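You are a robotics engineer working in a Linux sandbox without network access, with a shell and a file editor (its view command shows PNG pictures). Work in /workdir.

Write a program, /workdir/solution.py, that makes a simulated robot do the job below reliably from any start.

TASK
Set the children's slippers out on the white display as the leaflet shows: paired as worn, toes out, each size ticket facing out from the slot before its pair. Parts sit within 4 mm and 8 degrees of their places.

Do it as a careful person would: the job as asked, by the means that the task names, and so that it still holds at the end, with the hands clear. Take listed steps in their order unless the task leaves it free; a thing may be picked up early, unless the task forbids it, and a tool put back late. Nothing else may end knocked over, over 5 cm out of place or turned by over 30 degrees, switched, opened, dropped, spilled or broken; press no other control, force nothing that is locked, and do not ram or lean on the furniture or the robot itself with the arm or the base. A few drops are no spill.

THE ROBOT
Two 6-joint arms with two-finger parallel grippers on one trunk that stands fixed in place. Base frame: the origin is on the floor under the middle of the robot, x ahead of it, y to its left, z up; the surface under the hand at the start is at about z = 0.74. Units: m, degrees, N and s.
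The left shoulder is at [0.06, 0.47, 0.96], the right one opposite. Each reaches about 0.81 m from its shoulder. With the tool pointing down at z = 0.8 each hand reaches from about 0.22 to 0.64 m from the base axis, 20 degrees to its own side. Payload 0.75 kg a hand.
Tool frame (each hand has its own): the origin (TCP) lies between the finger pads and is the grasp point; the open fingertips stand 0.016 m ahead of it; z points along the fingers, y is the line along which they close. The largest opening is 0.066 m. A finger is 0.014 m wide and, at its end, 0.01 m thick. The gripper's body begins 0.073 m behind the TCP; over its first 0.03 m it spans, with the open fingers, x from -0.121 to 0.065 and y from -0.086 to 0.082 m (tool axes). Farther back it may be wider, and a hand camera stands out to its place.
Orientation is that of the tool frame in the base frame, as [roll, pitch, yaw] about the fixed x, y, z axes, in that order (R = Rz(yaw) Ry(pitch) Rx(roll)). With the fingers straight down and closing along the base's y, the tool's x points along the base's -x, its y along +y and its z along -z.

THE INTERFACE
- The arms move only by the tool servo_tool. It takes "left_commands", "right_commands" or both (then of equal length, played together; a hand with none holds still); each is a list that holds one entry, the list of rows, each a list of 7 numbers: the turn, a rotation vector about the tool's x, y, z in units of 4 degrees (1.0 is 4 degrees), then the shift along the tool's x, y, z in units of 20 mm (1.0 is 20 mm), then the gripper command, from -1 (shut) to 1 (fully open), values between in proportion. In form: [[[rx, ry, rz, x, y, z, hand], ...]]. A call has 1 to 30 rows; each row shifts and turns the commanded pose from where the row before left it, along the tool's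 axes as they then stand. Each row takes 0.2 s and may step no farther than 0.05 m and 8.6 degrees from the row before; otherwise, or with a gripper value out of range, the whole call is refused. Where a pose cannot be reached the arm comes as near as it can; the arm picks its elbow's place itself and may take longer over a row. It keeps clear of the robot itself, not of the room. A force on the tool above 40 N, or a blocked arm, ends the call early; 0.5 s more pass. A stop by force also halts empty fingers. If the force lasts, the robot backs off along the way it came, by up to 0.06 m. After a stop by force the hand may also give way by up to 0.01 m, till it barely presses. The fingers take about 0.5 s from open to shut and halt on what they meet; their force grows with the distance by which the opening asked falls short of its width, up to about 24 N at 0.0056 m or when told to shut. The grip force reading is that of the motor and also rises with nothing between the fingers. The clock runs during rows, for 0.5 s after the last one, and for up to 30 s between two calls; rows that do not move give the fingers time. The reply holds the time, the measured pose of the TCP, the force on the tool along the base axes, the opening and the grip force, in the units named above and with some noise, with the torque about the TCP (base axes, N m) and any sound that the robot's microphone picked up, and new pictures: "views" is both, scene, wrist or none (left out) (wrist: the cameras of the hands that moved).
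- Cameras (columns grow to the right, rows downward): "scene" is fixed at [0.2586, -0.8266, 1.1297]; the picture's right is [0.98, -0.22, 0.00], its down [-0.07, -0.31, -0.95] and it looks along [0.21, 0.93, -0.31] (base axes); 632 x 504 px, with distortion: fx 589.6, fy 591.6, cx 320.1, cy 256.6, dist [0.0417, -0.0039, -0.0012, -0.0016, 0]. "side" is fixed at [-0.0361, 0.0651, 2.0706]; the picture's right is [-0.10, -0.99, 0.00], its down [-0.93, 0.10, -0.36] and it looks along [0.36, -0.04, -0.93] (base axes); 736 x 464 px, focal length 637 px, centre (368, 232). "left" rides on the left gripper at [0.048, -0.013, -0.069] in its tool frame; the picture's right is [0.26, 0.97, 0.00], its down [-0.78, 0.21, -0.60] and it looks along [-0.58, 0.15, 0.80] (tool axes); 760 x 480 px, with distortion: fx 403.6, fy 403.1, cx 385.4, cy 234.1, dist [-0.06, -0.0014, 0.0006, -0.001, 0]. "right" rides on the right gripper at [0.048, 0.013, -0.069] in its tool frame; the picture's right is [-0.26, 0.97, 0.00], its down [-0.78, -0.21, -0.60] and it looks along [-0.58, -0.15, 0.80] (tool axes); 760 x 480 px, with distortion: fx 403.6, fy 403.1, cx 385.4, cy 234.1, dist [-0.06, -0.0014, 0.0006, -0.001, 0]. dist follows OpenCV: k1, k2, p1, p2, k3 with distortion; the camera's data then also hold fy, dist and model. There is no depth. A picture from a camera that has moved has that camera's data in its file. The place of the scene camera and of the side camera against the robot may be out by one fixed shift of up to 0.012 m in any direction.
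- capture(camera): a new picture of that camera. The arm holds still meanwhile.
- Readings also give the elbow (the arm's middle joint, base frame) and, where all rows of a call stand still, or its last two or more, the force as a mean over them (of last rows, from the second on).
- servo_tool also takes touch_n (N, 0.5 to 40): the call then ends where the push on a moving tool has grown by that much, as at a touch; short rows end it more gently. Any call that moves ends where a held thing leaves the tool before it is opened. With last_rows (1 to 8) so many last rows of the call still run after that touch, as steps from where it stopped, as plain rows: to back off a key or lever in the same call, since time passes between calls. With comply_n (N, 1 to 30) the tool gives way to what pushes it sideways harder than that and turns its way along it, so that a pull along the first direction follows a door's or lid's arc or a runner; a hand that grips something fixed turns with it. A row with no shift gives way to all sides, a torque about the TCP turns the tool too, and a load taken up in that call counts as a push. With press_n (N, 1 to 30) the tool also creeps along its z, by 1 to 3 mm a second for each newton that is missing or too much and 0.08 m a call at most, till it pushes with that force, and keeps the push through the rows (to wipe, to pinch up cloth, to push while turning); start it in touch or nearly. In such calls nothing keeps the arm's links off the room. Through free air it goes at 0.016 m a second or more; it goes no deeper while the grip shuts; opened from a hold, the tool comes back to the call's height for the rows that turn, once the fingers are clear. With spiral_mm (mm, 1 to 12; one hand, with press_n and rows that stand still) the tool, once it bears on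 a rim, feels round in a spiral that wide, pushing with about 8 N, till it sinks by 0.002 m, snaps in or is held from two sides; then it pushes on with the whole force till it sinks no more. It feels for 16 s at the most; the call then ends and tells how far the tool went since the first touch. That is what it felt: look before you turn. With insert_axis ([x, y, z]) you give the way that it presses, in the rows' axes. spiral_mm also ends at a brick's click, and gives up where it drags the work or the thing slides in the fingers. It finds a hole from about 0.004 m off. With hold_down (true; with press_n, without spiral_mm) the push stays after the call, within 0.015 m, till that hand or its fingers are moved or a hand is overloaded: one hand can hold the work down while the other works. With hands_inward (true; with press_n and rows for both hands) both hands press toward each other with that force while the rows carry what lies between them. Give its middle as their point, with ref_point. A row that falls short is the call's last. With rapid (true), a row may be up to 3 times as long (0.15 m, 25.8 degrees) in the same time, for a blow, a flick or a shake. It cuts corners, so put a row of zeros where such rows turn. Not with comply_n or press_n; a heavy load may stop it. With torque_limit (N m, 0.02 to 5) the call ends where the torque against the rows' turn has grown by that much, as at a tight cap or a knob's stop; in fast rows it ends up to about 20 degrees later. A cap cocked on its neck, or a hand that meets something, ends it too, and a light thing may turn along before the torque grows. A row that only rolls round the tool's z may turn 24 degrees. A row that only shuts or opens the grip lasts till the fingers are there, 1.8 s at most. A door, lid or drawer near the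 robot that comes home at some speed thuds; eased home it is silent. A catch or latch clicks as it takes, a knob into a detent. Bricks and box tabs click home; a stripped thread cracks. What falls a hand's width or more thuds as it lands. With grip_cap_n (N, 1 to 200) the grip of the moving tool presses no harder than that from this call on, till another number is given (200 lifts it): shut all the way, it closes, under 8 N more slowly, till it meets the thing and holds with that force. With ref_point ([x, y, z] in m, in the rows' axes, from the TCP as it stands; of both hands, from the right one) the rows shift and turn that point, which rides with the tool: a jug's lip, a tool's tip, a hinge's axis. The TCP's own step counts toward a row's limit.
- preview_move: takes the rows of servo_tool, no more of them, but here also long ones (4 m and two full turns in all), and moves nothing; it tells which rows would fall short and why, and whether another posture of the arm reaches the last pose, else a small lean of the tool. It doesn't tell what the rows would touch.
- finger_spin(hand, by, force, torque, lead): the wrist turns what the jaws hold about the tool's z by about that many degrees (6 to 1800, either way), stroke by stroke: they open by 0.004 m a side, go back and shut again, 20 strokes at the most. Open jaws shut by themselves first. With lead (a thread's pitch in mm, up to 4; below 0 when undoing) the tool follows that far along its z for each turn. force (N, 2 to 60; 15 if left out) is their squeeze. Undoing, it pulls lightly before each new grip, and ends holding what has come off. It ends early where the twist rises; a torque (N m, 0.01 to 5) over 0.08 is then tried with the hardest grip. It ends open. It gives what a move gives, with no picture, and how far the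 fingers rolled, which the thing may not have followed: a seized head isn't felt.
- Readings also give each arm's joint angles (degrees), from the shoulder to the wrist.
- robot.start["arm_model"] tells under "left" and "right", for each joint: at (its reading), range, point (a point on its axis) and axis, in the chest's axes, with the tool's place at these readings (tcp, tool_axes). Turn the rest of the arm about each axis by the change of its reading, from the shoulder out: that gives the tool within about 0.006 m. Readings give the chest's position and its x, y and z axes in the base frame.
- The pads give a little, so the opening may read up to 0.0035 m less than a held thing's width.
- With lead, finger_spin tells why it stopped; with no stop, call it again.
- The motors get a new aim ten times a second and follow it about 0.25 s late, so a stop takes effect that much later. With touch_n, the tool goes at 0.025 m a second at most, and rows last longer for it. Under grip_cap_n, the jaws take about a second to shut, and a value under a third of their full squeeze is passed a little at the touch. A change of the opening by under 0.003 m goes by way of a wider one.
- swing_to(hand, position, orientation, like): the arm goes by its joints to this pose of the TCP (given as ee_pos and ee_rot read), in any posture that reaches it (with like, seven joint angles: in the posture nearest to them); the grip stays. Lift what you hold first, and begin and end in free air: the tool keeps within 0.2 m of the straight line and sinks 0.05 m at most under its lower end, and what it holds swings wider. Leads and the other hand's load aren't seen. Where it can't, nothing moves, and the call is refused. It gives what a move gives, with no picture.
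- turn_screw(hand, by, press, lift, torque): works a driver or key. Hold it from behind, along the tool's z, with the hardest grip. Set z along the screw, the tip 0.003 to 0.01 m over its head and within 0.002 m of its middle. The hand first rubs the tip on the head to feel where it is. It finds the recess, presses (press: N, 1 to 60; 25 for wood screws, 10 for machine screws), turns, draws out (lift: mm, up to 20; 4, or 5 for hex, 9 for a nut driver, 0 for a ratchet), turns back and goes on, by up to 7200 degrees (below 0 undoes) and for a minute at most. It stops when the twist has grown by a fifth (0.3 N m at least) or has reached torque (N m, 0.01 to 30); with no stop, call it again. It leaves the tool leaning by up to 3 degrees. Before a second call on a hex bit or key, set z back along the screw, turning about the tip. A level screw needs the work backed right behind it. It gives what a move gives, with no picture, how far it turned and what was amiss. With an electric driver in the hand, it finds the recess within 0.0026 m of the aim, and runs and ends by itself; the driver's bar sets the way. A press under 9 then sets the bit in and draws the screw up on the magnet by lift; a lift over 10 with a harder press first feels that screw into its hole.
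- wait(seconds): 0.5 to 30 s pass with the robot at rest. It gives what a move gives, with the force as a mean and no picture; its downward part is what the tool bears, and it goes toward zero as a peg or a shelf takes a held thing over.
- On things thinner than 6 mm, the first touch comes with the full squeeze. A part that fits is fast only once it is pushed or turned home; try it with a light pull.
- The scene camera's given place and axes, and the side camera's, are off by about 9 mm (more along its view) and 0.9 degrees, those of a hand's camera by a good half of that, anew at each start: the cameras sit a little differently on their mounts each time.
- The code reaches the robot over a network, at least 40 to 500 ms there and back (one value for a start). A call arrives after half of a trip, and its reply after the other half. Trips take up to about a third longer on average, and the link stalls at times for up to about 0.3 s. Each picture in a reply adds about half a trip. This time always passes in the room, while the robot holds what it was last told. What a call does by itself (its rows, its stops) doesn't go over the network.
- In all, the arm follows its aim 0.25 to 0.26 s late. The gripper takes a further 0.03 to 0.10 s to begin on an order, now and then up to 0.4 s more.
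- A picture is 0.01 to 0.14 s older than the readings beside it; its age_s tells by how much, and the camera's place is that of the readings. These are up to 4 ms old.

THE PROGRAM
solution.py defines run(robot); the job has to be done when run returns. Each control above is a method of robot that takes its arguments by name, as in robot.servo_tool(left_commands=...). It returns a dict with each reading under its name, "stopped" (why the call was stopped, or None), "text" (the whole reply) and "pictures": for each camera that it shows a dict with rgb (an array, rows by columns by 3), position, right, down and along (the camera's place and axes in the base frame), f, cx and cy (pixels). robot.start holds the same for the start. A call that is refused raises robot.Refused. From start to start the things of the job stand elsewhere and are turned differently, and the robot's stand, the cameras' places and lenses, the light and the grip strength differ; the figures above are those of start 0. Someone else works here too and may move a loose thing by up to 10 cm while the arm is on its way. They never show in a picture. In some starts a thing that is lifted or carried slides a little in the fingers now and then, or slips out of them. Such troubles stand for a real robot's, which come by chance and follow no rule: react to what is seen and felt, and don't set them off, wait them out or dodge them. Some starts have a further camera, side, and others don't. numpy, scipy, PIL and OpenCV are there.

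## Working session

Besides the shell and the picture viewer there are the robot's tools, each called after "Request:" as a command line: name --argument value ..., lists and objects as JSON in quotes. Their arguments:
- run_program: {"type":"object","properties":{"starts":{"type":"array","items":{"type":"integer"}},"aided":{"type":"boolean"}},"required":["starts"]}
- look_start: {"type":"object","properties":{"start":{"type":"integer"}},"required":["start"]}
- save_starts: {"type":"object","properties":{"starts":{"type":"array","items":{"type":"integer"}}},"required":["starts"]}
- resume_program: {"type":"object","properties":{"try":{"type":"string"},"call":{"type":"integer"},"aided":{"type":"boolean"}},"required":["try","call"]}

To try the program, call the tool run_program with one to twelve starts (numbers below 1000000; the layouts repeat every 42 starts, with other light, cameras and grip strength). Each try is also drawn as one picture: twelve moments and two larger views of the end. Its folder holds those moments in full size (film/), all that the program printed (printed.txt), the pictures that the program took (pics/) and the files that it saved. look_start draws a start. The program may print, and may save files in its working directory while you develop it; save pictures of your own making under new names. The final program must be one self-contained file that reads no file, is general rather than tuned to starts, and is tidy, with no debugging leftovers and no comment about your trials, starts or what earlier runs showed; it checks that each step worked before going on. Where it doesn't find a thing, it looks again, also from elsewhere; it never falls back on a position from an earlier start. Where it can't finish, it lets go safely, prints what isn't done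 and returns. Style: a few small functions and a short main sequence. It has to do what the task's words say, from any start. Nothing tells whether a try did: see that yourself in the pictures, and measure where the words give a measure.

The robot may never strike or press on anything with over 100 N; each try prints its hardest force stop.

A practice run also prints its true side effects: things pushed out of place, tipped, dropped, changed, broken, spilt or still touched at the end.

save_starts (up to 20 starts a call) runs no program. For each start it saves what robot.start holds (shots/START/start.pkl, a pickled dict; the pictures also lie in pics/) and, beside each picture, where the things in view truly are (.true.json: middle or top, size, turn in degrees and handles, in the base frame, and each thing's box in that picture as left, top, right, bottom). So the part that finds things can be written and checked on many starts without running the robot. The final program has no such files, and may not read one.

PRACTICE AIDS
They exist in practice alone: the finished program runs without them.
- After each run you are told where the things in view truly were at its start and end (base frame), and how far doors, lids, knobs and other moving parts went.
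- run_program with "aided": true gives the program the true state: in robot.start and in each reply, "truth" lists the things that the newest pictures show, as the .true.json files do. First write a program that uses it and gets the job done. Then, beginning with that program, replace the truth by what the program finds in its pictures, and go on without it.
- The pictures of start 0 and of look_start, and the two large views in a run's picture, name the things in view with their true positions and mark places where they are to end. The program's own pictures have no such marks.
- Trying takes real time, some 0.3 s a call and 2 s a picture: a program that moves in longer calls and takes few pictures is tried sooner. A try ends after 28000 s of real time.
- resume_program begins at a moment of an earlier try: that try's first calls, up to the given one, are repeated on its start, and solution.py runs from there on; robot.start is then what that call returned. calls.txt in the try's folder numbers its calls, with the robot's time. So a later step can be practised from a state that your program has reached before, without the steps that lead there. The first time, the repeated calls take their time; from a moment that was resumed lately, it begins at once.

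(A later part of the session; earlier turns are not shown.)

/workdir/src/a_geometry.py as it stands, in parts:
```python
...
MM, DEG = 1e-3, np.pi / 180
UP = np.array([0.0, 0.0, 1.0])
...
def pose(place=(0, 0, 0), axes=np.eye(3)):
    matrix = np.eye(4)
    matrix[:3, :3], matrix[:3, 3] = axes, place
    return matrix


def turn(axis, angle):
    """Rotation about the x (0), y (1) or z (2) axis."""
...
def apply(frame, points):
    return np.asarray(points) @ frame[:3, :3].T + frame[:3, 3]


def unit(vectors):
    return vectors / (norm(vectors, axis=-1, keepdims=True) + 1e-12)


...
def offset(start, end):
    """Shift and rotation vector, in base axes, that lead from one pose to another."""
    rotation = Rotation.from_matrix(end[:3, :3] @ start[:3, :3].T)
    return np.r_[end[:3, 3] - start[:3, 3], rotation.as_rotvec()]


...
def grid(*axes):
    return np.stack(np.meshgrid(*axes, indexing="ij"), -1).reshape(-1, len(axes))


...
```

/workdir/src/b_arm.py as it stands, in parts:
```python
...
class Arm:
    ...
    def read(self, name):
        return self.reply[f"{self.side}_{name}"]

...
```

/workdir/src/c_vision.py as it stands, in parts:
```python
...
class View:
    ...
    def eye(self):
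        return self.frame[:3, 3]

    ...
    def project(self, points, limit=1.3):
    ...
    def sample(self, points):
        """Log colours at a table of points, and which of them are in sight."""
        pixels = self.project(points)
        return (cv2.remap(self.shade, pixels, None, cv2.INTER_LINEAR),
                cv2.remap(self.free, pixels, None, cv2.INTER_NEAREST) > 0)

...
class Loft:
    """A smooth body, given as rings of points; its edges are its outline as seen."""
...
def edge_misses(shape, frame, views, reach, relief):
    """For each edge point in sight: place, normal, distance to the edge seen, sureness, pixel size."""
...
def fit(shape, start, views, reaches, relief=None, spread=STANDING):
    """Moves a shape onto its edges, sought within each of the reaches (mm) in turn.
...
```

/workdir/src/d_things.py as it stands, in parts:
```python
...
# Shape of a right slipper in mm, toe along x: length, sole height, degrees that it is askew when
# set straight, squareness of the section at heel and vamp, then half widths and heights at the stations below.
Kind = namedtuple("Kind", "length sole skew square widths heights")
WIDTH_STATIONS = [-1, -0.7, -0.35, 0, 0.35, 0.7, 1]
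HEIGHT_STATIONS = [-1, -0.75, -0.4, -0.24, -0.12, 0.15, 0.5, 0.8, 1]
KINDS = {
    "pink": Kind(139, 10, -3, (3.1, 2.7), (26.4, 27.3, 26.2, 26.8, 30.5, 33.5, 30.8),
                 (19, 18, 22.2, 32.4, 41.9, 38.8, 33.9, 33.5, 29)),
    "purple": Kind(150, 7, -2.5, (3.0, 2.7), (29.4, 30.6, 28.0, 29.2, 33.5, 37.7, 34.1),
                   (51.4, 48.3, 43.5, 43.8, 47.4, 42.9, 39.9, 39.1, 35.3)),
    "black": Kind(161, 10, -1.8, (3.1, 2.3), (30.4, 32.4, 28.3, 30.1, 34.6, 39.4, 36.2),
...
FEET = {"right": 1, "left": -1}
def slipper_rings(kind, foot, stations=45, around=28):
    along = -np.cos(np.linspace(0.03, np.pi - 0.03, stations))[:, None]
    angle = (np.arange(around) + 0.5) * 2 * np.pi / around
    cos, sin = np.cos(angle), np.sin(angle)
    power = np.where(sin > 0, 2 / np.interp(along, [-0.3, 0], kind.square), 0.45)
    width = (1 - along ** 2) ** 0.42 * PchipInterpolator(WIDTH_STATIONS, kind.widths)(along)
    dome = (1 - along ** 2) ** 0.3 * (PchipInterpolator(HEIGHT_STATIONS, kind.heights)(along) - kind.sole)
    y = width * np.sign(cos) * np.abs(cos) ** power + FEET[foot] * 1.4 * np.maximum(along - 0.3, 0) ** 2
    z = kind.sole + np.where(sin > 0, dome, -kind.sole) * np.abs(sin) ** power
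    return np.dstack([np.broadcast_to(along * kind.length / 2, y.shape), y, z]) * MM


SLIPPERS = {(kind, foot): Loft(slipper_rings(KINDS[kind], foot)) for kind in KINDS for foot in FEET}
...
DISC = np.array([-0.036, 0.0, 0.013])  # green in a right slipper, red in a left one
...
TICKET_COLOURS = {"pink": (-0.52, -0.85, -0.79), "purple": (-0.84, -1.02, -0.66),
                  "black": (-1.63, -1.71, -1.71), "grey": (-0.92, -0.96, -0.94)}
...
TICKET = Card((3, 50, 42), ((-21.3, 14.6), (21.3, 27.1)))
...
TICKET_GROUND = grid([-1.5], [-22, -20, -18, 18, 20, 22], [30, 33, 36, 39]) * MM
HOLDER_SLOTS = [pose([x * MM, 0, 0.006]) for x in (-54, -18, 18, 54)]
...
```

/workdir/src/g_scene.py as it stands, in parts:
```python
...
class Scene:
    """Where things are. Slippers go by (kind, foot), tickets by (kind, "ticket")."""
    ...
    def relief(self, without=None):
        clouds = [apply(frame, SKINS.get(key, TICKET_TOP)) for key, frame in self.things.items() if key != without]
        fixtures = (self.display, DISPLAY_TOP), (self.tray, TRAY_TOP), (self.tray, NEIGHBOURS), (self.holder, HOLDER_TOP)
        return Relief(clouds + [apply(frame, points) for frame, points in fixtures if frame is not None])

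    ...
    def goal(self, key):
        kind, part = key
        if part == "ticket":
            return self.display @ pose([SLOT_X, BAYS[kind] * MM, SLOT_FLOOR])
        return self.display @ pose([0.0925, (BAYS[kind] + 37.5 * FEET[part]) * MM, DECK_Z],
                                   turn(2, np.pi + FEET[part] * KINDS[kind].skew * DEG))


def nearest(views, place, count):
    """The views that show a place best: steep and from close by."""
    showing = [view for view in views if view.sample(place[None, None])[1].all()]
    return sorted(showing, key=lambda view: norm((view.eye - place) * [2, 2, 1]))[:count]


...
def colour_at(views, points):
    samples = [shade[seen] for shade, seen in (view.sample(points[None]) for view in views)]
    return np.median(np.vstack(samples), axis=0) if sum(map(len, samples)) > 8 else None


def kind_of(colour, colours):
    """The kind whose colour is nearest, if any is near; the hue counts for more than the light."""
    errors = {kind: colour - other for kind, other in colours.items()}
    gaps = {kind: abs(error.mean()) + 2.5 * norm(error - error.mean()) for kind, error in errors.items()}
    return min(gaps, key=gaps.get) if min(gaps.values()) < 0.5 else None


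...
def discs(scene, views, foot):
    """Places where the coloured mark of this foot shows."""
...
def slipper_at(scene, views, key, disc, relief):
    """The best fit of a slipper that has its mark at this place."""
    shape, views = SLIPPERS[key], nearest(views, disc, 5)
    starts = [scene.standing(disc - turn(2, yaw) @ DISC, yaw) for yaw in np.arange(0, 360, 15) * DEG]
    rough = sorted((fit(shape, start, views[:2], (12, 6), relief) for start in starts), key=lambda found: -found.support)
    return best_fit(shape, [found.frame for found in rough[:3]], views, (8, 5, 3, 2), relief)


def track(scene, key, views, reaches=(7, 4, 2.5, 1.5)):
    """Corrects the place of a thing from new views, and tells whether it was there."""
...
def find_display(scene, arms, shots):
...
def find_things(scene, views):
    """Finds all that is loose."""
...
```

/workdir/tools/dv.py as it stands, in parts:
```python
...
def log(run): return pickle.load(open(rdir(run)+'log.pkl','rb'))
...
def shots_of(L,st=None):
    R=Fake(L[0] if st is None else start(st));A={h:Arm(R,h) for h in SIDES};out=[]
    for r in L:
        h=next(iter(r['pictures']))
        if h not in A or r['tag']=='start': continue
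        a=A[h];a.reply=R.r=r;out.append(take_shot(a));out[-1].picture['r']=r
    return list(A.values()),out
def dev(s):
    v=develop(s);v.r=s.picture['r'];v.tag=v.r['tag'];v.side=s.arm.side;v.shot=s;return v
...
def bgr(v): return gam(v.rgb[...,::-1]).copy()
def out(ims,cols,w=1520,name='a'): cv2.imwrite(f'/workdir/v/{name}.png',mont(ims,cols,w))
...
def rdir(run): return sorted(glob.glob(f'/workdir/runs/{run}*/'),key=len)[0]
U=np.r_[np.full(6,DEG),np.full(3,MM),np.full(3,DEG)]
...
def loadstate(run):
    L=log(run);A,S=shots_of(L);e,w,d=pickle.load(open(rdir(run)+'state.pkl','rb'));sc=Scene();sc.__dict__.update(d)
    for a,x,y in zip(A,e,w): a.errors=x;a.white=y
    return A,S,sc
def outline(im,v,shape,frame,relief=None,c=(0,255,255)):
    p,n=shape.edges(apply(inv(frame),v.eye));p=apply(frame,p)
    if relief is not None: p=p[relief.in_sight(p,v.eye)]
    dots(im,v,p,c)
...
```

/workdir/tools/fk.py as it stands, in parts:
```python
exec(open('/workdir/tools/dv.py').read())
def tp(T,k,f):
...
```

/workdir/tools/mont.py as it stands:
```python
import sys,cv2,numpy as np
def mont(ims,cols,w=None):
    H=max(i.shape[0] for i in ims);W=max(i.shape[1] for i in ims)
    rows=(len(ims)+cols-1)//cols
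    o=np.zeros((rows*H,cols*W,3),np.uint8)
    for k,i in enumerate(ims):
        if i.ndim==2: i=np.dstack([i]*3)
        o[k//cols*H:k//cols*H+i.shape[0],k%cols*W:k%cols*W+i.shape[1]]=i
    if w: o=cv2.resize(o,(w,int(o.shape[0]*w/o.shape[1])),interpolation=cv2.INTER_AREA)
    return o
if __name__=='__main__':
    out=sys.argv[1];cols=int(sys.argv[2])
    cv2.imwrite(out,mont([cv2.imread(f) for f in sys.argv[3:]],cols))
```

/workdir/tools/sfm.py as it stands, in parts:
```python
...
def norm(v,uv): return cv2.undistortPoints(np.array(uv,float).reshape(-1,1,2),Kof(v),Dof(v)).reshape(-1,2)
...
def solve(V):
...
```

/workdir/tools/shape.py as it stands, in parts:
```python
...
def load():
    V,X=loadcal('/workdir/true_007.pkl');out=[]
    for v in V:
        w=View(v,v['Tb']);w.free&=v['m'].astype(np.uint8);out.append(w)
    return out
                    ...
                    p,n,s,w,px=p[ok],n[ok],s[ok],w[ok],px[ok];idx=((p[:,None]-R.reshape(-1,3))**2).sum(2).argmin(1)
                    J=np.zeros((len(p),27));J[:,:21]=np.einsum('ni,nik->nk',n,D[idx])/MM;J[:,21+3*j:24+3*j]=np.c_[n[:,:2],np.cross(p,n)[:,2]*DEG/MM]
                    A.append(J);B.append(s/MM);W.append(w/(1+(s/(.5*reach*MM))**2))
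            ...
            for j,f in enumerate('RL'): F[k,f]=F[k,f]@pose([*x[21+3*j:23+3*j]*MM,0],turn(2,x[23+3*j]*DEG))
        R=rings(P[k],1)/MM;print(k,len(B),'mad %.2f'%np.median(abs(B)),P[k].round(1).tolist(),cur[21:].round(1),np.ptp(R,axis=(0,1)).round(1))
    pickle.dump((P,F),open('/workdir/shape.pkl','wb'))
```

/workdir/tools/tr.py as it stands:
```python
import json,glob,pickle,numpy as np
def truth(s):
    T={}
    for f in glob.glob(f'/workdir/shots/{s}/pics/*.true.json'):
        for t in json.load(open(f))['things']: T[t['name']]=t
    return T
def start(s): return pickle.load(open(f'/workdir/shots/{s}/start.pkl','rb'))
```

View /workdir/v/tour.png

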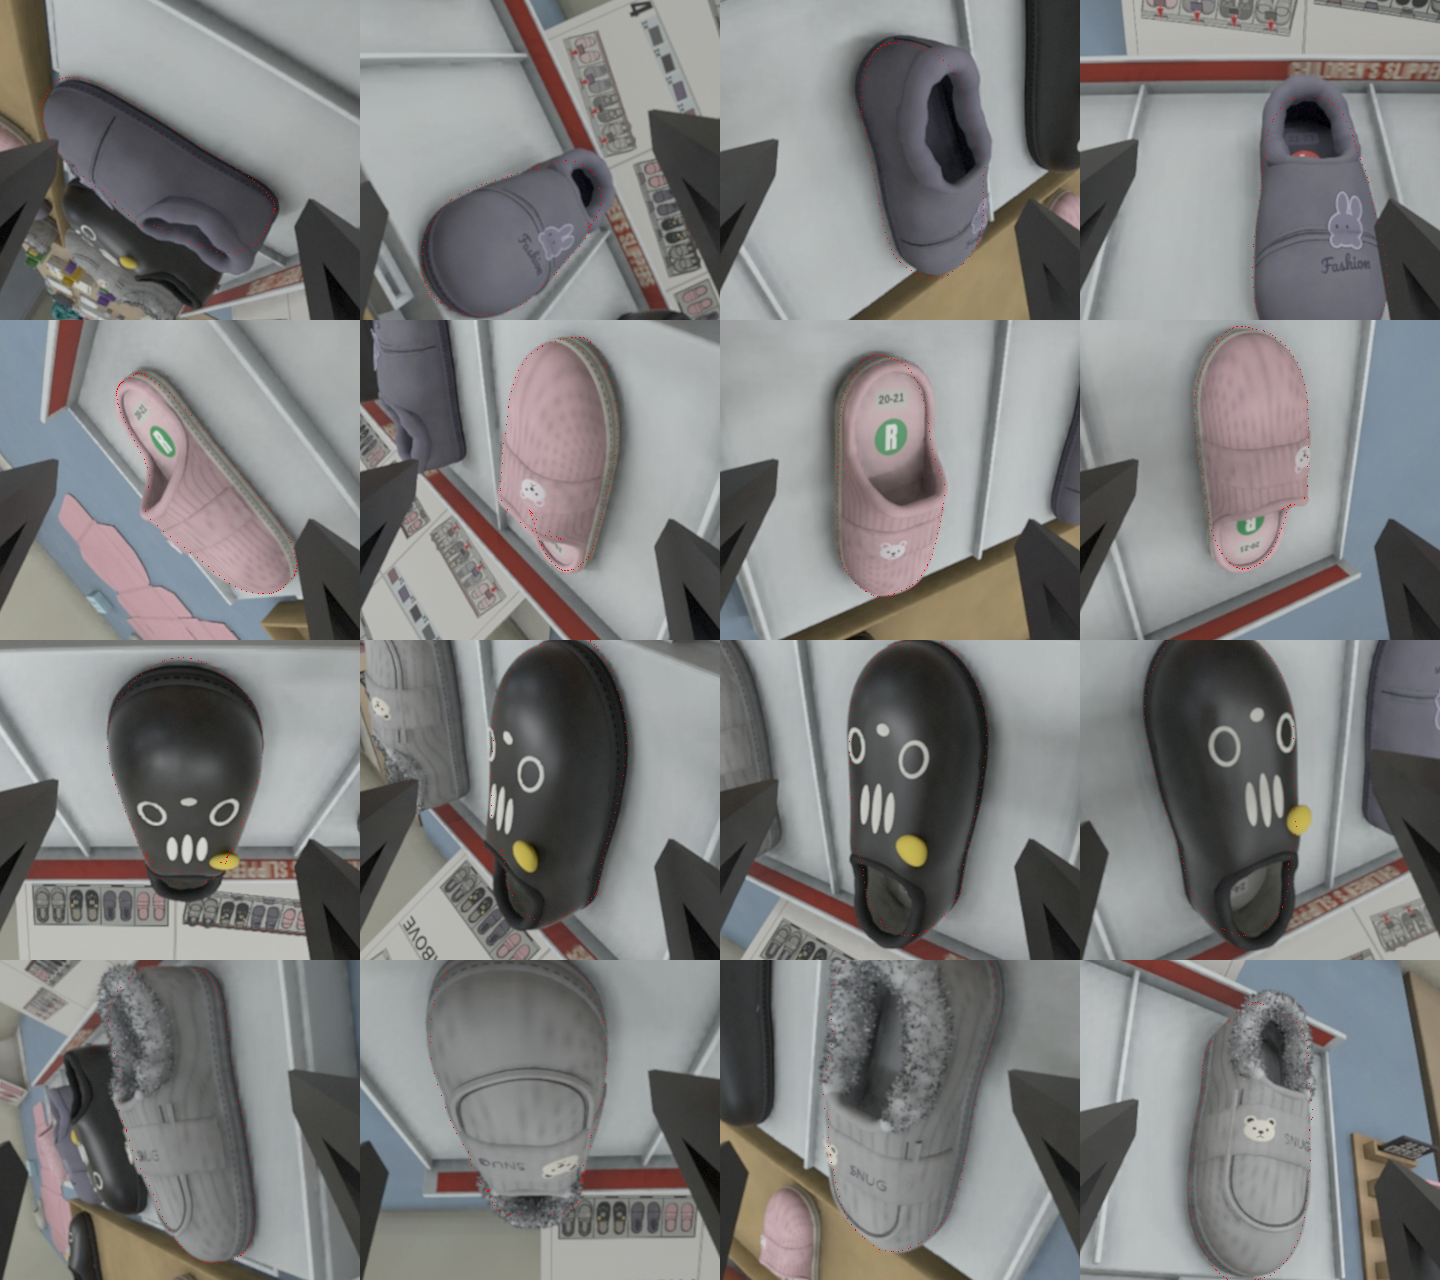

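```bash
cd /workdir; cat > tools/shape2.py <<'EOF'
exec(open('/workdir/tools/dv.py').read())
def rings(p,foot,stations=45,around=28):
    L,sole,s1,s2,back=p[:5];W=p[5:12];H=p[12:21]
    along = -np.cos(np.linspace(0.03, np.pi - 0.03, stations))[:, None]
    angle = (np.arange(around) + 0.5) * 2 * np.pi / around
    cos, sin = np.cos(angle), np.sin(angle)
    power = np.where(sin > 0, 2 / np.interp(along, [-0.3, 0], [s1,s2]), 0.45)
    width = (1 - along ** 2) ** 0.42 * PchipInterpolator(WIDTH_STATIONS, W)(along)
    dome = (1 - along ** 2) ** np.where(along<0,back,0.3) * (PchipInterpolator(HEIGHT_STATIONS, H)(along) - sole)
    y = width * np.sign(cos) * np.abs(cos) ** power + FEET[foot] * 1.4 * np.maximum(along - 0.3, 0) ** 2
    z = sole + np.where(sin > 0, dome, -sole) * np.abs(sin) ** power
    return np.dstack([np.broadcast_to(along * L / 2, y.shape), y, z]) * MM
A,S,sc=loadstate('021_start0');ALLV=[dev(s) for s in S];V=[v for v in ALLV if v.tag.startswith('tour')]
tray=Scene();tray.__dict__.update(sc.__dict__);tray.things=dict(sc.things)
sc.things=pickle.load(open('tour_things.pkl','rb'))
INIT={'pink':(3.1,.3,None),'purple':(5,.1,(50,47,45)),'black':(4,.12,(50,46,44)),'grey':(5,.1,(62,58,55))}
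ims=[];RES={}
for kind,K in KINDS.items():
    p=np.array([K.length,K.sole,INIT[kind][0],K.square[1],INIT[kind][1],*K.widths,*K.heights])
    if INIT[kind][2]: p[12:15]=INIT[kind][2]
    p0=p.copy();foot='left' if kind=='purple' else 'right'
    sets=[[foot,sc.things[kind,foot],[v for v in V if v.tag=='tour'+kind]*2,sc.relief((kind,foot))]]+[[f,tray.things[kind,f],nearest(ALLV[:26],tray.things[kind,f][:3,3],7),tray.relief((kind,f))] for f in FEET]
    for reach in (4,4,3,3,2.5,2,2,1.5,1.5):
        AA=[];B=[];W=[]
        for j,(f,T,views,rel) in enumerate(sets):
            R=rings(p,f);lo=Loft(R);D=np.stack([(rings(p+.01*e,f)-R)/.01 for e in np.eye(21)],-1).reshape(-1,3,21)
            E=edge_misses(lo,T,views,reach*MM,rel);pt=apply(inv(T),E[:,:3]);n=E[:,3:6]@T[:3,:3];s,w=E[:,6],E[:,7]
            idx=((pt[:,None]-R.reshape(-1,3))**2).sum(2).argmin(1)
            J=np.zeros((len(pt),30));J[:,:21]=np.einsum('ni,nik->nk',n,D[idx])/MM;J[:,21+3*j:24+3*j]=np.c_[n[:,:2],np.cross(pt,n)[:,2]*DEG/MM]
            AA.append(J);B.append(s/MM);W.append(w/(1+(s/(.5*reach*MM))**2))
        AA,B,W=np.vstack(AA),np.concatenate(B),np.concatenate(W)/30
        pw=1/np.r_[.7,2,1.5,.4,.06,[3]*7,[4]*9,[.5]*9]**2
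        x=np.linalg.solve(AA.T@(AA*W[:,None])+np.diag(pw),AA.T@(W*B)-pw*np.r_[p-p0,np.zeros(9)])*1.2;p+=x[:21]
        for j,st in enumerate(sets): st[1]=st[1]@pose([*x[21+3*j:23+3*j]*MM,0],turn(2,x[23+3*j]*DEG))
    lo=Loft(rings(p,foot));print(kind,'mad %.2f'%np.median(abs(B)),p.round(2).tolist(),np.ptp(lo.points,axis=(0,1))*1e3,'moved',[(offset(a,st[1])/U[6:])[[0,1,5]] for a,st in zip([sc.things[kind,foot]]+[tray.things[kind,f] for f in FEET],sets)])
    T=sets[0][1];F=[fit(lo,T,[v],(7,4,2.5,1.5),sets[0][3]) for v in sets[0][2][:17]];print('  single view',np.array([f.support for f in F]),'\n  ',np.array([norm(offset(T,f.frame)[:3])*1e3 for f in F]))
    RES[kind]=p
    for v in sorted(sets[0][2][:16],key=lambda v:unit(apply(inv(T),v.eye))[2])[2:14:3]:
        im=bgr(v);outline(im,v,lo,T,c=(0,0,255) if kind!='black' else (0,255,255));ims.append(im[20:340,200:560])
out(ims[4:],4,1440,'tour2');pickle.dump(RES,open('shape2.pkl','wb'))
EOF
python3 tools/shape2.py
```

```text
pink mad 0.30 [138.66, 8.81, 2.62, 2.79, 0.31, 26.24, 29.18, 26.37, 27.13, 30.0, 33.72, 30.97, 17.29, 16.88, 21.5, 32.96, 42.95, 39.57, 34.81, 34.56, 29.27] [138.6   56.65  42.51] moved [array([-0.32,  0.14,  0.06]), array([0.  , 0.31, 0.45]), array([ 0.16,  0.26, -0.41])]
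  single view [0.52 0.68 0.72 0.65 0.67 0.76 0.75 0.78 0.79 0.75 0.84 0.76 0.8  0.79 0.74 0.75 0.52] 
   [2.44 0.58 0.8  1.39 0.64 1.59 0.54 1.01 0.95 1.75 0.62 1.3  0.95 0.77 0.28 0.46 2.44]
purple mad 0.31 [149.93, 6.23, 5.28, 2.75, 0.08, 32.88, 32.54, 27.67, 29.19, 33.06, 38.45, 35.49, 51.42, 49.58, 44.87, 46.98, 46.8, 43.16, 40.79, 40.42, 35.37] [149.86  63.25  46.84] moved [array([0.02, 0.86, 1.54]), array([ 0.17,  0.57, -0.59]), array([-0.04,  0.61,  0.97])]
  single view [0.41 0.75 0.73 0.69 0.69 0.82 0.8  0.77 0.82 0.69 0.74 0.75 0.75 0.71 0.7  0.8  0.74] 
   [9.2  1.38 0.71 0.44 1.35 0.92 4.13 0.7  0.52 0.2  0.69 0.71 2.25 0.27 0.11 0.64 0.44]
black mad 0.25 [160.72, 8.36, 3.45, 2.39, 0.12, 30.48, 33.7, 28.46, 30.67, 34.44, 39.79, 36.38, 50.1, 46.79, 46.27, 49.91, 51.56, 47.2, 44.9, 44.64, 38.87] [160.65  65.64  51.17] moved [array([-0.16, -0.07, -0.12]), array([-0.14, -0.17, -0.26]), array([ 0.44, -0.04, -0.08])]
  single view [0.77 0.81 0.77 0.79 0.81 0.79 0.83 0.75 0.84 0.72 0.75 0.81 0.81 0.77 0.81 0.8  0.77] 
   [0.39 0.62 1.18 0.25 0.49 0.76 0.53 0.88 1.55 1.1  0.74 0.94 0.33 1.05 0.34 1.16 0.39]
grey mad 0.33 [171.98, 11.43, 4.8, 2.76, 0.09, 36.86, 36.01, 30.21, 32.37, 36.06, 41.97, 38.24, 61.94, 58.92, 56.57, 55.88, 56.23, 54.91, 46.67, 45.11, 41.7] [171.91  68.93  55.94] moved [array([ 0.65, -0.03,  0.25]), array([-0.29, -0.55, -0.05]), array([-0.57,  0.28, -0.49])]
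  single view [0.74 0.79 0.77 0.77 0.75 0.72 0.65 0.72 0.75 0.79 0.79 0.84 0.75 0.74 0.77 0.72 0.67] 
   [0.43 2.02 0.66 1.88 1.68 2.42 2.3  0.88 0.75 0.73 1.24 1.   0.46 0.64 0.7  0.65 0.2 ]
```

View /workdir/v/tour2.png

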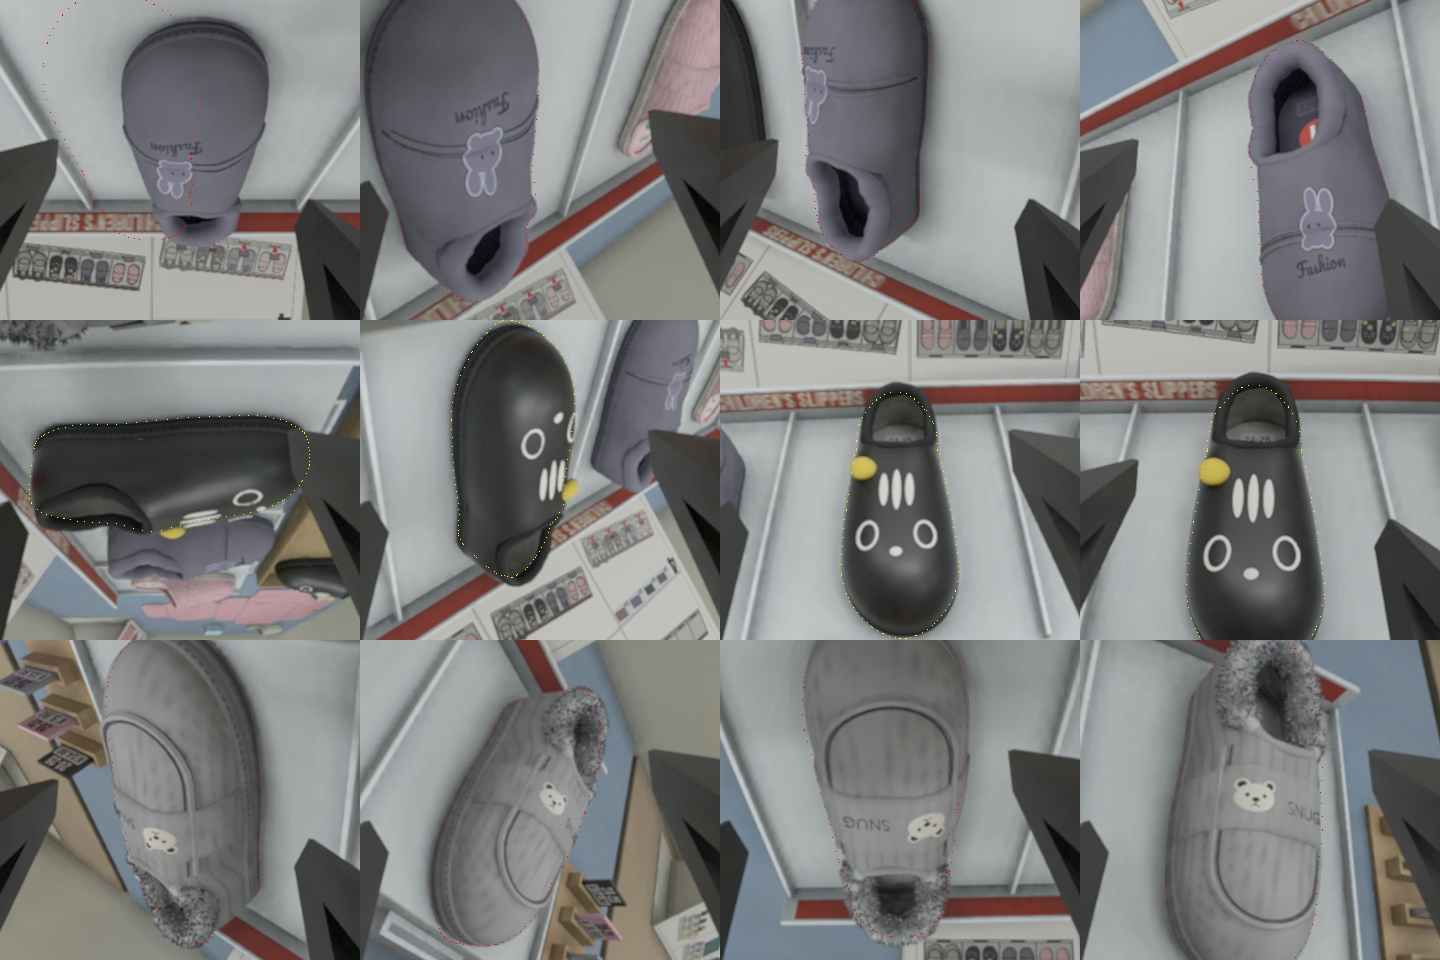

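```bash
cd /workdir; sed -i "s/'black':(4,.12,(50,46,44))/'black':(4,.09,(60,53,47))/; s/V=\[v for v in ALLV if v.tag.startswith('tour')\]/V=[v for v in ALLV if v.tag.startswith('tour') and v.r['n']>221]/" tools/shape2.py; python3 tools/shape2.py | grep -A2 -E "^(black|purple)"; python3 - <<'EOF'
import pickle,numpy as np
R=pickle.load(open('/workdir/shape2.pkl','rb'))
s=open('/workdir/src/d_things.py').read()
sk={'pink':-3,'purple':-2.5,'black':-1.8,'grey':-.8}
t='KINDS = {\n'
f=lambda v:', '.join('%g'%round(x,1) for x in v)
for k,p in R.items():
    h='    "%s": Kind('%k
    t+=h+'%d, %g, %g, %g, (%s), (%s),\n'%(round(p[0]),round(p[1],1),sk[k],round(p[4],2),f(p[2:4]),f(p[5:12]))+' '*len(h)+'(%s)),\n'%f(p[12:21])
t+='}\n'
a=s.index('KINDS = {');b=s.index('FEET = ')
s=s[:a]+t+s[b:]
s=s.replace('"length sole skew square widths heights"','"length sole skew back square widths heights"')
s=s.replace("# set straight, squareness of the section at heel and vamp, then half widths and heights at the stations below.","# set straight, roundness of the heel's back, squareness of the section at heel and vamp, then half\n# widths and heights at the stations below.")
s=s.replace("dome = (1 - along ** 2) ** 0.3 * (PchipInterpolator(HEIGHT_STATIONS, kind.heights)(along) - kind.sole)","ends = (1 - along ** 2) ** np.where(along < 0, kind.back, 0.3)\n    dome = ends * (PchipInterpolator(HEIGHT_STATIONS, kind.heights)(along) - kind.sole)")
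open('/workdir/src/d_things.py','w').write(s);print(t)
EOF
cat > /tmp/t.py <<'EOF'
exec(open('/workdir/tools/dv.py').read())
def tkey(T,k): return next((t for t in T if k[0] in t['name'] and k[1]+'-foot' in t['name'] and 'small' in t['name']),None)
def tframe(t): return pose([*t['centre'][:2],t['foot_top_z'][0]],turn(2,np.radians(t['yaw']-90)))
for run in ['018_start0','018_start7','018_start15','018_start21','019_start32','021_start0','021_start17']:
    A,S,sc=loadstate(run);V=[dev(s) for s in S[:26]];T={t['name']:t for v in V for t in v.r['truth']}.values()
    for k in SLIPPERS: track(sc,k,nearest(V,sc.things[k][:3,3]+.04*UP,5))
    P=np.array([tframe(tkey(T,k))[:3,3] for k in SLIPPERS]);Q=np.array([sc.things[k][:3,3] for k in SLIPPERS])
    tk=[t for t in T if 'size ticket' in t['name']];P=np.vstack([P]+[np.array(t['centre'])-.021*UP for t in tk]);Q=np.vstack([Q]+[sc.things[t['name'].split()[0],'ticket'][:3,3] for t in tk])
    R=Rotation.align_vectors(Q-Q.mean(0),P-P.mean(0))[0].as_matrix();X=pose(Q.mean(0)-R@P.mean(0),R);o=[]
    for s in S[26:]:
        if s.picture['r']['tag'] not in('pre','post'): continue
        v=dev(s);F={k:X@tframe(t) for k in SLIPPERS if (t:=tkey(v.r['truth'],k))};sc.things.update(F)
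        k=min(F,key=lambda k:norm(v.project(F[k][:3,3]+.025*UP)-[385,180]));f=fit(SLIPPERS[k],F[k],[v],(7,4,2.5,1.5),sc.relief(k))
        o.append('%s%s %s %.2f %s'%(k[0][:2],k[1][0].upper(),v.tag,f.support,(offset(np.eye(4),inv(F[k])@f.frame)/U[6:])[[0,1,5]].round(1)))
    print(run,'res',(norm(apply(X,P)-Q,axis=1)*1e3).round(1));print('   '+' | '.join(o))
EOF
python3 /tmp/t.py
```

```text
purple mad 0.32 [149.9, 6.29, 5.19, 2.75, 0.08, 32.78, 32.51, 27.68, 29.07, 33.03, 38.42, 35.55, 51.53, 50.21, 44.72, 47.06, 46.99, 43.1, 40.72, 40.37, 35.4] [149.84  63.21  47.46] moved [array([0.04, 0.89, 1.54]), array([ 0.17,  0.6 , -0.59]), array([-0.07,  0.65,  1.01])]
  single view [0.74 0.76 0.67 0.69 0.82 0.81 0.76 0.82 0.69 0.74 0.75 0.75 0.73 0.7  0.79 0.74 0.74] 
   [1.33 1.02 0.48 1.43 0.92 3.96 0.64 0.45 0.26 0.62 0.67 2.1  0.37 0.2  0.72 0.48 1.33]
black mad 0.25 [160.7, 8.17, 3.67, 2.41, 0.11, 30.47, 33.62, 28.2, 30.44, 34.47, 39.71, 36.43, 59.12, 55.64, 48.42, 49.83, 51.45, 46.8, 44.83, 44.51, 38.88] [160.63  65.68  51.2 ] moved [array([-0.03, -0.29, -0.52]), array([-0.36, -0.25, -0.41]), array([ 0.69, -0.47,  0.53])]
  single view [0.79 0.83 0.8  0.8  0.83 0.82 0.78 0.78 0.86 0.81 0.77 0.83 0.83 0.81 0.81 0.83 0.79] 
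   [0.53 1.08 1.16 0.17 0.64 0.25 0.18 1.04 0.99 0.06 0.83 0.79 0.32 0.83 0.47 1.18 0.53]
KINDS = {
    "pink": Kind(139, 9.1, -3, 0.31, (2, 2.8), (26.5, 29.3, 26.3, 27.1, 29.9, 34, 31.1),
                 (17.9, 17.2, 21.6, 33, 43, 39.6, 34.7, 34.3, 29.1)),
    "purple": Kind(150, 6.3, -2.5, 0.08, (5.2, 2.7), (32.8, 32.5, 27.7, 29.1, 33, 38.4, 35.6),
                   (51.5, 50.2, 44.7, 47.1, 47, 43.1, 40.7, 40.4, 35.4)),
    "black": Kind(161, 8.2, -1.8, 0.11, (3.7, 2.4), (30.5, 33.6, 28.2, 30.4, 34.5, 39.7, 36.4),
                  (59.1, 55.6, 48.4, 49.8, 51.5, 46.8, 44.8, 44.5, 38.9)),
    "grey": Kind(172, 11.4, -0.8, 0.09, (4.8, 2.8), (36.9, 36, 30.2, 32.4, 36.1, 42, 38.2),
                 (61.9, 58.9, 56.6, 55.9, 56.2, 54.9, 46.7, 45.1, 41.7)),
}

018_start0 res [0.7 1.  0.7 1.2 1.2 0.4 0.8 0.5 0.3 0.7 0.5 0.9]
   puL pre 0.81 [ 0.3  0.9 -0.9] | puL post 0.77 [-0.8  0.9 -0.6] | puR pre 0.81 [-0.   0.1  1. ] | puR post 0.75 [0.  0.9 1.3]
018_start7 res [ 15.1  13.7  14.8  15.3  13.9  16.2  15.3  14.8  15.8  16.1  16.4 165.5]
   puL pre 0.26 [-3.3  1.9 -0.2] | puL post 0.22 [-3.5  3.1 -1.4]
018_start15 res [1.2 0.4 0.6 0.7 0.6 0.5 0.9 0.2 0.7 0.5 0.5 0.5]
   puL pre 0.80 [ 0.5  0.8 -0.6] | puL post 0.67 [ 0.3  1.  -0.5]
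018_start21 res [ 18.2  16.9  18.9  18.4  18.1  18.8  18.2  19.5  19.1  19.5  19.4 204.2]
   puL pre 0.19 [1.5 0.7 0.1] | puL post 0.19 [-2.   1.7  0.6]
019_start32 res [ 1.3  1.5  2.3  2.8  1.1  1.6 15.6  1.7  1.6  0.9  1.2  0.7]
   puL pre 0.80 [ 0.5  2.8 -0.8] | puL post 0.76 [ 0.1  1.9 -0.6] | piR pre 0.84 [0.4 1.1 3.5] | piR post 0.80 [1.3 1.5 2.9] | blR pre 0.73 [-0.3  1.5  1.3]
021_start0 res [0.8 1.  0.8 1.1 1.3 0.4 0.9 0.6 0.5 0.5 0.7 1. ]
   puL pre 0.82 [ 0.1  0.6 -0.9] | puL post 0.79 [-0.6  0.6 -0.2] | piR pre 0.86 [-0.5 -0.6  3. ] | piR post 0.78 [-2.5  1.   3.1] | blR pre 0.73 [1.  0.2 1.1] | blR post 0.78 [-0.   0.4  0.9] | grR pre 0.76 [ 0.4 -0.2  1. ] | grR post 0.72 [-0.1  0.8  1.9] | grR pre 0.75 [0.4 0.4 1.4] | grR post 0.63 [-0.8  0.6  0.5]
021_start17 res [1.1 1.1 1.2 1.  1.2 0.5 0.5 0.8 0.9 0.2 0.8 0.4]
   puL pre 0.82 [ 1.1  0.  -0.2] | puL post 0.72 [-0.2 -0.4 -0.7] | piR pre 0.83 [-0.7 -0.5  2.8] | piR post 0.80 [-0.9 -1.   2.6] | blR pre 0.73 [0.3 0.  1.6] | blR post 0.77 [ 1.  -1.1  0.8] | grR pre 0.71 [ 0.3 -0.1  1.4] | grR post 0.74 [ 0.2 -0.5  0.9] | grR pre 0.75 [-0.3 -0.9  1.6]
```

```bash
cd /workdir; sed -i 's/-3, 0.31, (2, 2.8)/-3, 0.31, (2.7, 2.8)/' src/d_things.py; cat >> tools/dv.py <<'EOF'
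def tkey(T,k): return next((t for t in T if k[0] in t['name'] and (k[1]+'-foot' in t['name'] and 'small' in t['name'] or k[1]=='ticket' and 'size ticket' in t['name'])),None)
def tframe(t): return pose([*t['centre'][:2],t['foot_top_z'][0]],turn(2,np.radians(t['yaw']-90)))
def align(sc,T):
    K=[k for k in sc.things if tkey(T,k)];P=np.array([tframe(tkey(T,k))[:3,3] for k in K]);Q=np.array([sc.things[k][:3,3] for k in K]);ok=norm(Q-P-np.median(Q-P,0),axis=1)<.011
    R=Rotation.align_vectors(Q[ok]-Q[ok].mean(0),P[ok]-P[ok].mean(0))[0].as_matrix();X=pose(Q[ok].mean(0)-R@P[ok].mean(0),R)
    return X,{k[0][:2]+k[1][0].upper():round(float(e),1) for k,e in zip(K,norm(apply(X,P)-Q,axis=1)*1e3)}
EOF
cat > tools/reg.py <<'EOF'
exec(open('/workdir/tools/dv.py').read())
for run in sys.argv[1:]:
    L=log(run)[:27];A,S=shots_of(L);d=rdir(run)
    for a,e in zip(A,pickle.load(open(d+'err.pkl','rb')) if os.path.exists(d+'err.pkl') else pickle.load(open(d+'state.pkl','rb'))[0]): a.errors=e
    sc=Scene();t=time.time();find_display(sc,A,S);V=[dev(s) for s in S];find_things(sc,V);T={t['name']:t for v in V for t in v.r['truth'] or []}.values()
    print(run,len(sc.things),round(time.time()-t),align(sc,T)[1],flush=True)
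    relief=Scene.relief(sc)
    if 1:
        th=sc.things;sc.things={k:f for k,f in th.items() if k in SLIPPERS};relief=sc.relief();o=[]
        for start in [sc.holder @ slot for slot in HOLDER_SLOTS] + [sc.goal((kind, "ticket")) for kind in KINDS]:
            near = nearest([view for view in V if apply(inv(start), view.eye)[0] < -0.04], start[:3, 3] + 0.035 * UP, 4)
            found, colour = fit(TICKET, start, near, (4, 2.5, 1.5), relief), colour_at(near, apply(start, TICKET_GROUND))
            o.append('%.2f/%d %s'%(found.support,len(near),colour is not None and kind_of(colour,TICKET_COLOURS)))
            if found.support>.7: sc.things[len(o),'ticket']=found.frame;relief=sc.relief()
        print('    ',o,flush=True)
EOF
export OMP_NUM_THREADS=1; (python3 tools/reg.py 018_start7 018_start21 019_start32 017_start36 021_start17 & python3 tools/reg.py 018_start15 019_start11 017_start40 017_start3 021_start0; wait)
```

```text
018_start15 12 38 {'piR': 1.2, 'puR': 0.6, 'grR': 0.7, 'blR': 0.5, 'piL': 0.1, 'puL': 0.9, 'blL': 0.3, 'grL': 0.2, 'puT': 0.5, 'grT': 0.5, 'piT': 0.7, 'blT': 0.6}
018_start7 12 39 {'piR': 1.3, 'puR': 0.7, 'grR': 0.6, 'blR': 0.8, 'piL': 1.0, 'grL': 0.9, 'puL': 1.0, 'blL': 0.7, 'puT': 0.8, 'grT': 180.9, 'piT': 0.2, 'blT': 0.6}
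     ['0.93/4 purple', '0.92/3 grey', '0.86/2 pink', '0.92/1 black', '0.80/4 None', '0.83/4 None', '0.79/4 None', '0.74/4 None']
     ['0.94/4 purple', '0.94/4 grey', '0.90/4 pink', '0.96/4 black', '0.79/4 grey', '0.72/4 grey', '0.67/4 grey', '0.75/4 grey']
019_start11 12 37 {'puR': 0.5, 'piR': 0.3, 'grR': 0.4, 'blR': 0.6, 'piL': 1.2, 'blL': 0.2, 'puL': 1.2, 'grL': 0.1, 'puT': 0.3, 'grT': 0.2, 'piT': 0.4, 'blT': 0.3}
     ['0.93/4 purple', '0.94/4 grey', '0.89/4 pink', '0.95/4 black', '0.77/4 None', '0.83/4 None', '0.85/4 None', '0.80/4 None']
018_start21 12 38 {'piR': 1.7, 'puR': 1.0, 'grR': 0.9, 'blR': 0.9, 'puL': 0.8, 'piL': 1.6, 'grL': 1.6, 'blL': 1.2, 'puT': 1.4, 'grT': 222.9, 'piT': 0.2, 'blT': 1.6}
     ['0.85/4 purple', '0.93/4 grey', '0.80/4 pink', '0.93/3 black', '0.77/4 grey', '0.57/4 grey', '0.70/4 grey', '0.76/4 grey']
017_start40 12 38 {'puR': 1.0, 'grR': 0.8, 'piR': 1.0, 'blR': 0.4, 'puL': 0.8, 'piL': 0.7, 'blL': 0.3, 'grL': 0.2, 'puT': 0.4, 'grT': 0.4, 'piT': 0.7, 'blT': 0.4}
     ['0.93/4 purple', '0.95/4 grey', '0.89/4 pink', '0.95/4 black', '0.83/2 None', '0.83/4 None', '0.82/4 None', '0.81/4 None']
019_start32 11 39 {'piR': 0.5, 'puR': 0.8, 'blR': 0.6, 'piL': 0.5, 'puL': 1.3, 'blL': 0.2, 'grL': 0.3, 'puT': 0.4, 'grT': 0.6, 'piT': 0.9, 'blT': 0.3}
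     ['0.93/4 purple', '0.93/4 grey', '0.86/4 pink', '0.94/3 black', '0.75/4 None', '0.75/4 None', '0.82/4 None', '0.82/4 None']
017_start3 12 40 {'puR': 0.5, 'piR': 1.0, 'grR': 1.3, 'blR': 0.7, 'piL': 1.8, 'grL': 0.9, 'blL': 1.0, 'puL': 0.6, 'puT': 0.6, 'grT': 1.3, 'piT': 0.1, 'blT': 0.5}
     ['0.88/4 purple', '0.91/4 grey', '0.80/3 pink', '0.94/3 black', '0.79/4 None', '0.83/4 None', '0.80/4 None', '0.75/4 None']
017_start36 12 41 {'puR': 0.6, 'piR': 0.6, 'blR': 0.3, 'grR': 0.7, 'piL': 0.8, 'blL': 1.0, 'puL': 0.3, 'grL': 1.2, 'puT': 0.3, 'grT': 228.3, 'piT': 0.9, 'blT': 1.1}
     ['0.88/4 purple', '0.84/3 grey', '0.86/3 pink', '0.92/3 black', '0.75/4 grey', '0.72/4 grey', '0.69/4 grey', '0.78/4 grey']
021_start17 12 41 {'puR': 1.1, 'piR': 1.1, 'grR': 0.4, 'blR': 1.1, 'piL': 1.0, 'blL': 0.7, 'puL': 1.3, 'grL': 0.9, 'puT': 0.2, 'grT': 0.4, 'piT': 0.9, 'blT': 0.7}
     ['0.92/4 purple', '0.93/4 grey', '0.86/4 pink', '0.95/3 black', '0.70/4 None', '0.82/4 None', '0.79/4 None', '0.82/4 None']
021_start0 12 46 {'piR': 0.6, 'puR': 0.8, 'blR': 1.3, 'grR': 0.7, 'piL': 0.8, 'puL': 1.2, 'blL': 0.4, 'grL': 0.6, 'puT': 0.5, 'grT': 1.0, 'piT': 0.5, 'blT': 0.7}
     ['0.86/4 purple', '0.93/4 grey', '0.84/4 pink', '0.95/4 black', '0.77/4 None', '0.79/4 None', '0.79/4 None', '0.81/4 None']
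```

```bash
cd /workdir; cat > /tmp/t.py <<'EOF'
exec(open('/workdir/tools/dv.py').read())
A,S,sc=loadstate('019_start32');V=[dev(s) for s in S[:26]];k=('grey','right');F=sc.things[k]
D=discs(sc,V,'right');print(np.array(D),apply(F,DISC))
for kk in list(sc.things):
    if kk in SLIPPERS: del sc.things[kk]
d=min(D,key=lambda p:norm(p-apply(F,DISC)));f=slipper_at(sc,V,k,d,sc.relief());print(f.support,offset(F,f.frame)/U[6:],colour_at(nearest(V,f.frame[:3,3],5), apply(f.frame, SLIPPERS[k].points[22:34, 3:11].reshape(-1, 3))))
f=fit(SLIPPERS[k],F,nearest(V,d,5),(8,5,3,2),sc.relief());print(f.support,offset(F,f.frame)/U[6:])
# ticket faces
A,S,sc=loadstate('021_start0');V=[dev(s) for s in S];ims=[]
for face in (-1,1):
  for kind in KINDS:
    F=sc.things[kind,'ticket'];P=apply(F,grid([face*1.5],np.arange(27,-27,-.2)*-face,np.arange(44,-2,-.2))*MM).reshape(270,230,3).transpose(1,0,2)
    c=[v for v in V if face*unit(apply(inv(F),v.eye))[0]>.05 and v.sample(P[::20,::20])[1].all()]
    if not c: continue
    v=min(c,key=lambda v:norm(v.eye-F[:3,3])/abs(unit(apply(inv(F),v.eye))[0])**.7);print(kind,face,apply(inv(F),v.eye));ims.append(cv2.remap(bgr(v),v.project(P),None,cv2.INTER_CUBIC))
out(ims,4,1080,'faces')
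EOF
python3 /tmp/t.py
```

```text
[[ 0.42 -0.19  0.76]
 [ 0.41  0.19  0.76]
 [ 0.35 -0.29  0.76]
 [ 0.34  0.1   0.76]] [0.34 0.1  0.76]
0.5181396803372404 [-8.2  19.54  0.3   0.03  0.06 22.17] [-0.44 -0.6  -0.71]
0.4741383736626535 [-0.    0.34 -0.17 -0.   -0.    0.03]
pink -1 [-0.15 -0.01  0.28]
purple -1 [-0.18 -0.02  0.24]
black -1 [-0.21  0.19  0.14]
grey -1 [-0.11 -0.01  0.28]
purple 1 [0.09 0.24 0.23]
grey 1 [0.04 0.24 0.23]
```

View /workdir/v/faces.png

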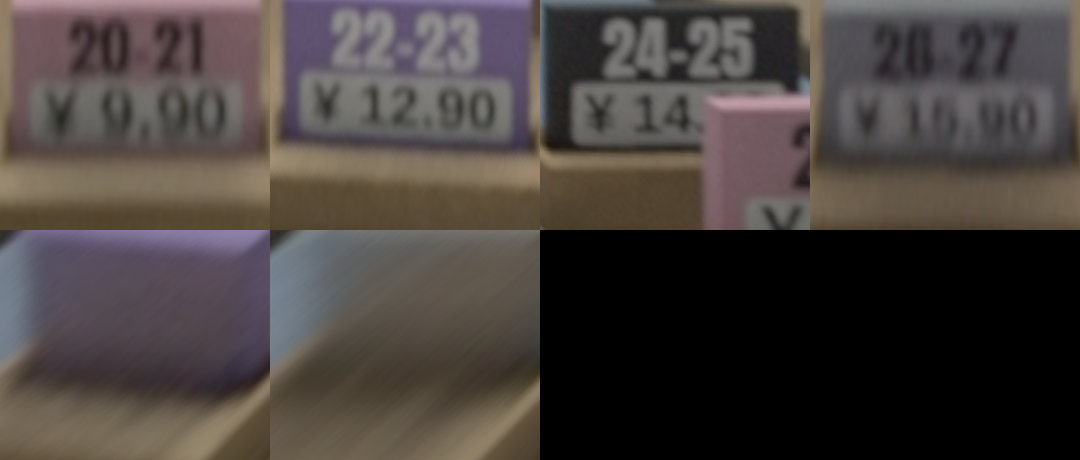

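```bash
cd /workdir; cat > /tmp/t.py <<'EOF'
exec(open('/workdir/tools/dv.py').read())
A,S,sc=loadstate('019_start32');V=[dev(s) for s in S[:26]];k=('grey','right');F=sc.things[k];T={t['name']:t for v in V for t in v.r['truth']}.values()
X,e=align(sc,T);print(e);F=X@tframe(tkey(T,k))
ims=[]
for v in nearest(V,apply(F,DISC),6):
    f=fit(SLIPPERS[k],F,[v],(3,2),sc.relief(k));print(f.support,f.count);im=bgr(v);outline(im,v,SLIPPERS[k],F,c=(0,0,255));ims.append(im)
out(ims,3,1500,'g32')
f=fit(SLIPPERS[k],F,nearest(V,apply(F,DISC),5),(8,5,3,2),sc.relief(k));print(f.support,offset(F,f.frame)/U[6:])
EOF
python3 /tmp/t.py
```

```text
{'piR': 0.7, 'puR': 0.7, 'blR': 0.4, 'grR': 17.3, 'puL': 2.0, 'blL': 0.8, 'piL': 0.7, 'grL': 0.3, 'puT': 0.6, 'grT': 0.7, 'piT': 0.9, 'blT': 0.3}
0.8104144517593542 100
0.7835853428242869 59
0.7511279163357767 79
0.7749967298949334 55
0.8062681884820763 84
0.6889696028610323 68
0.8533742717304802 [ 0.04 -0.74  0.    0.    0.01  1.  ]
```

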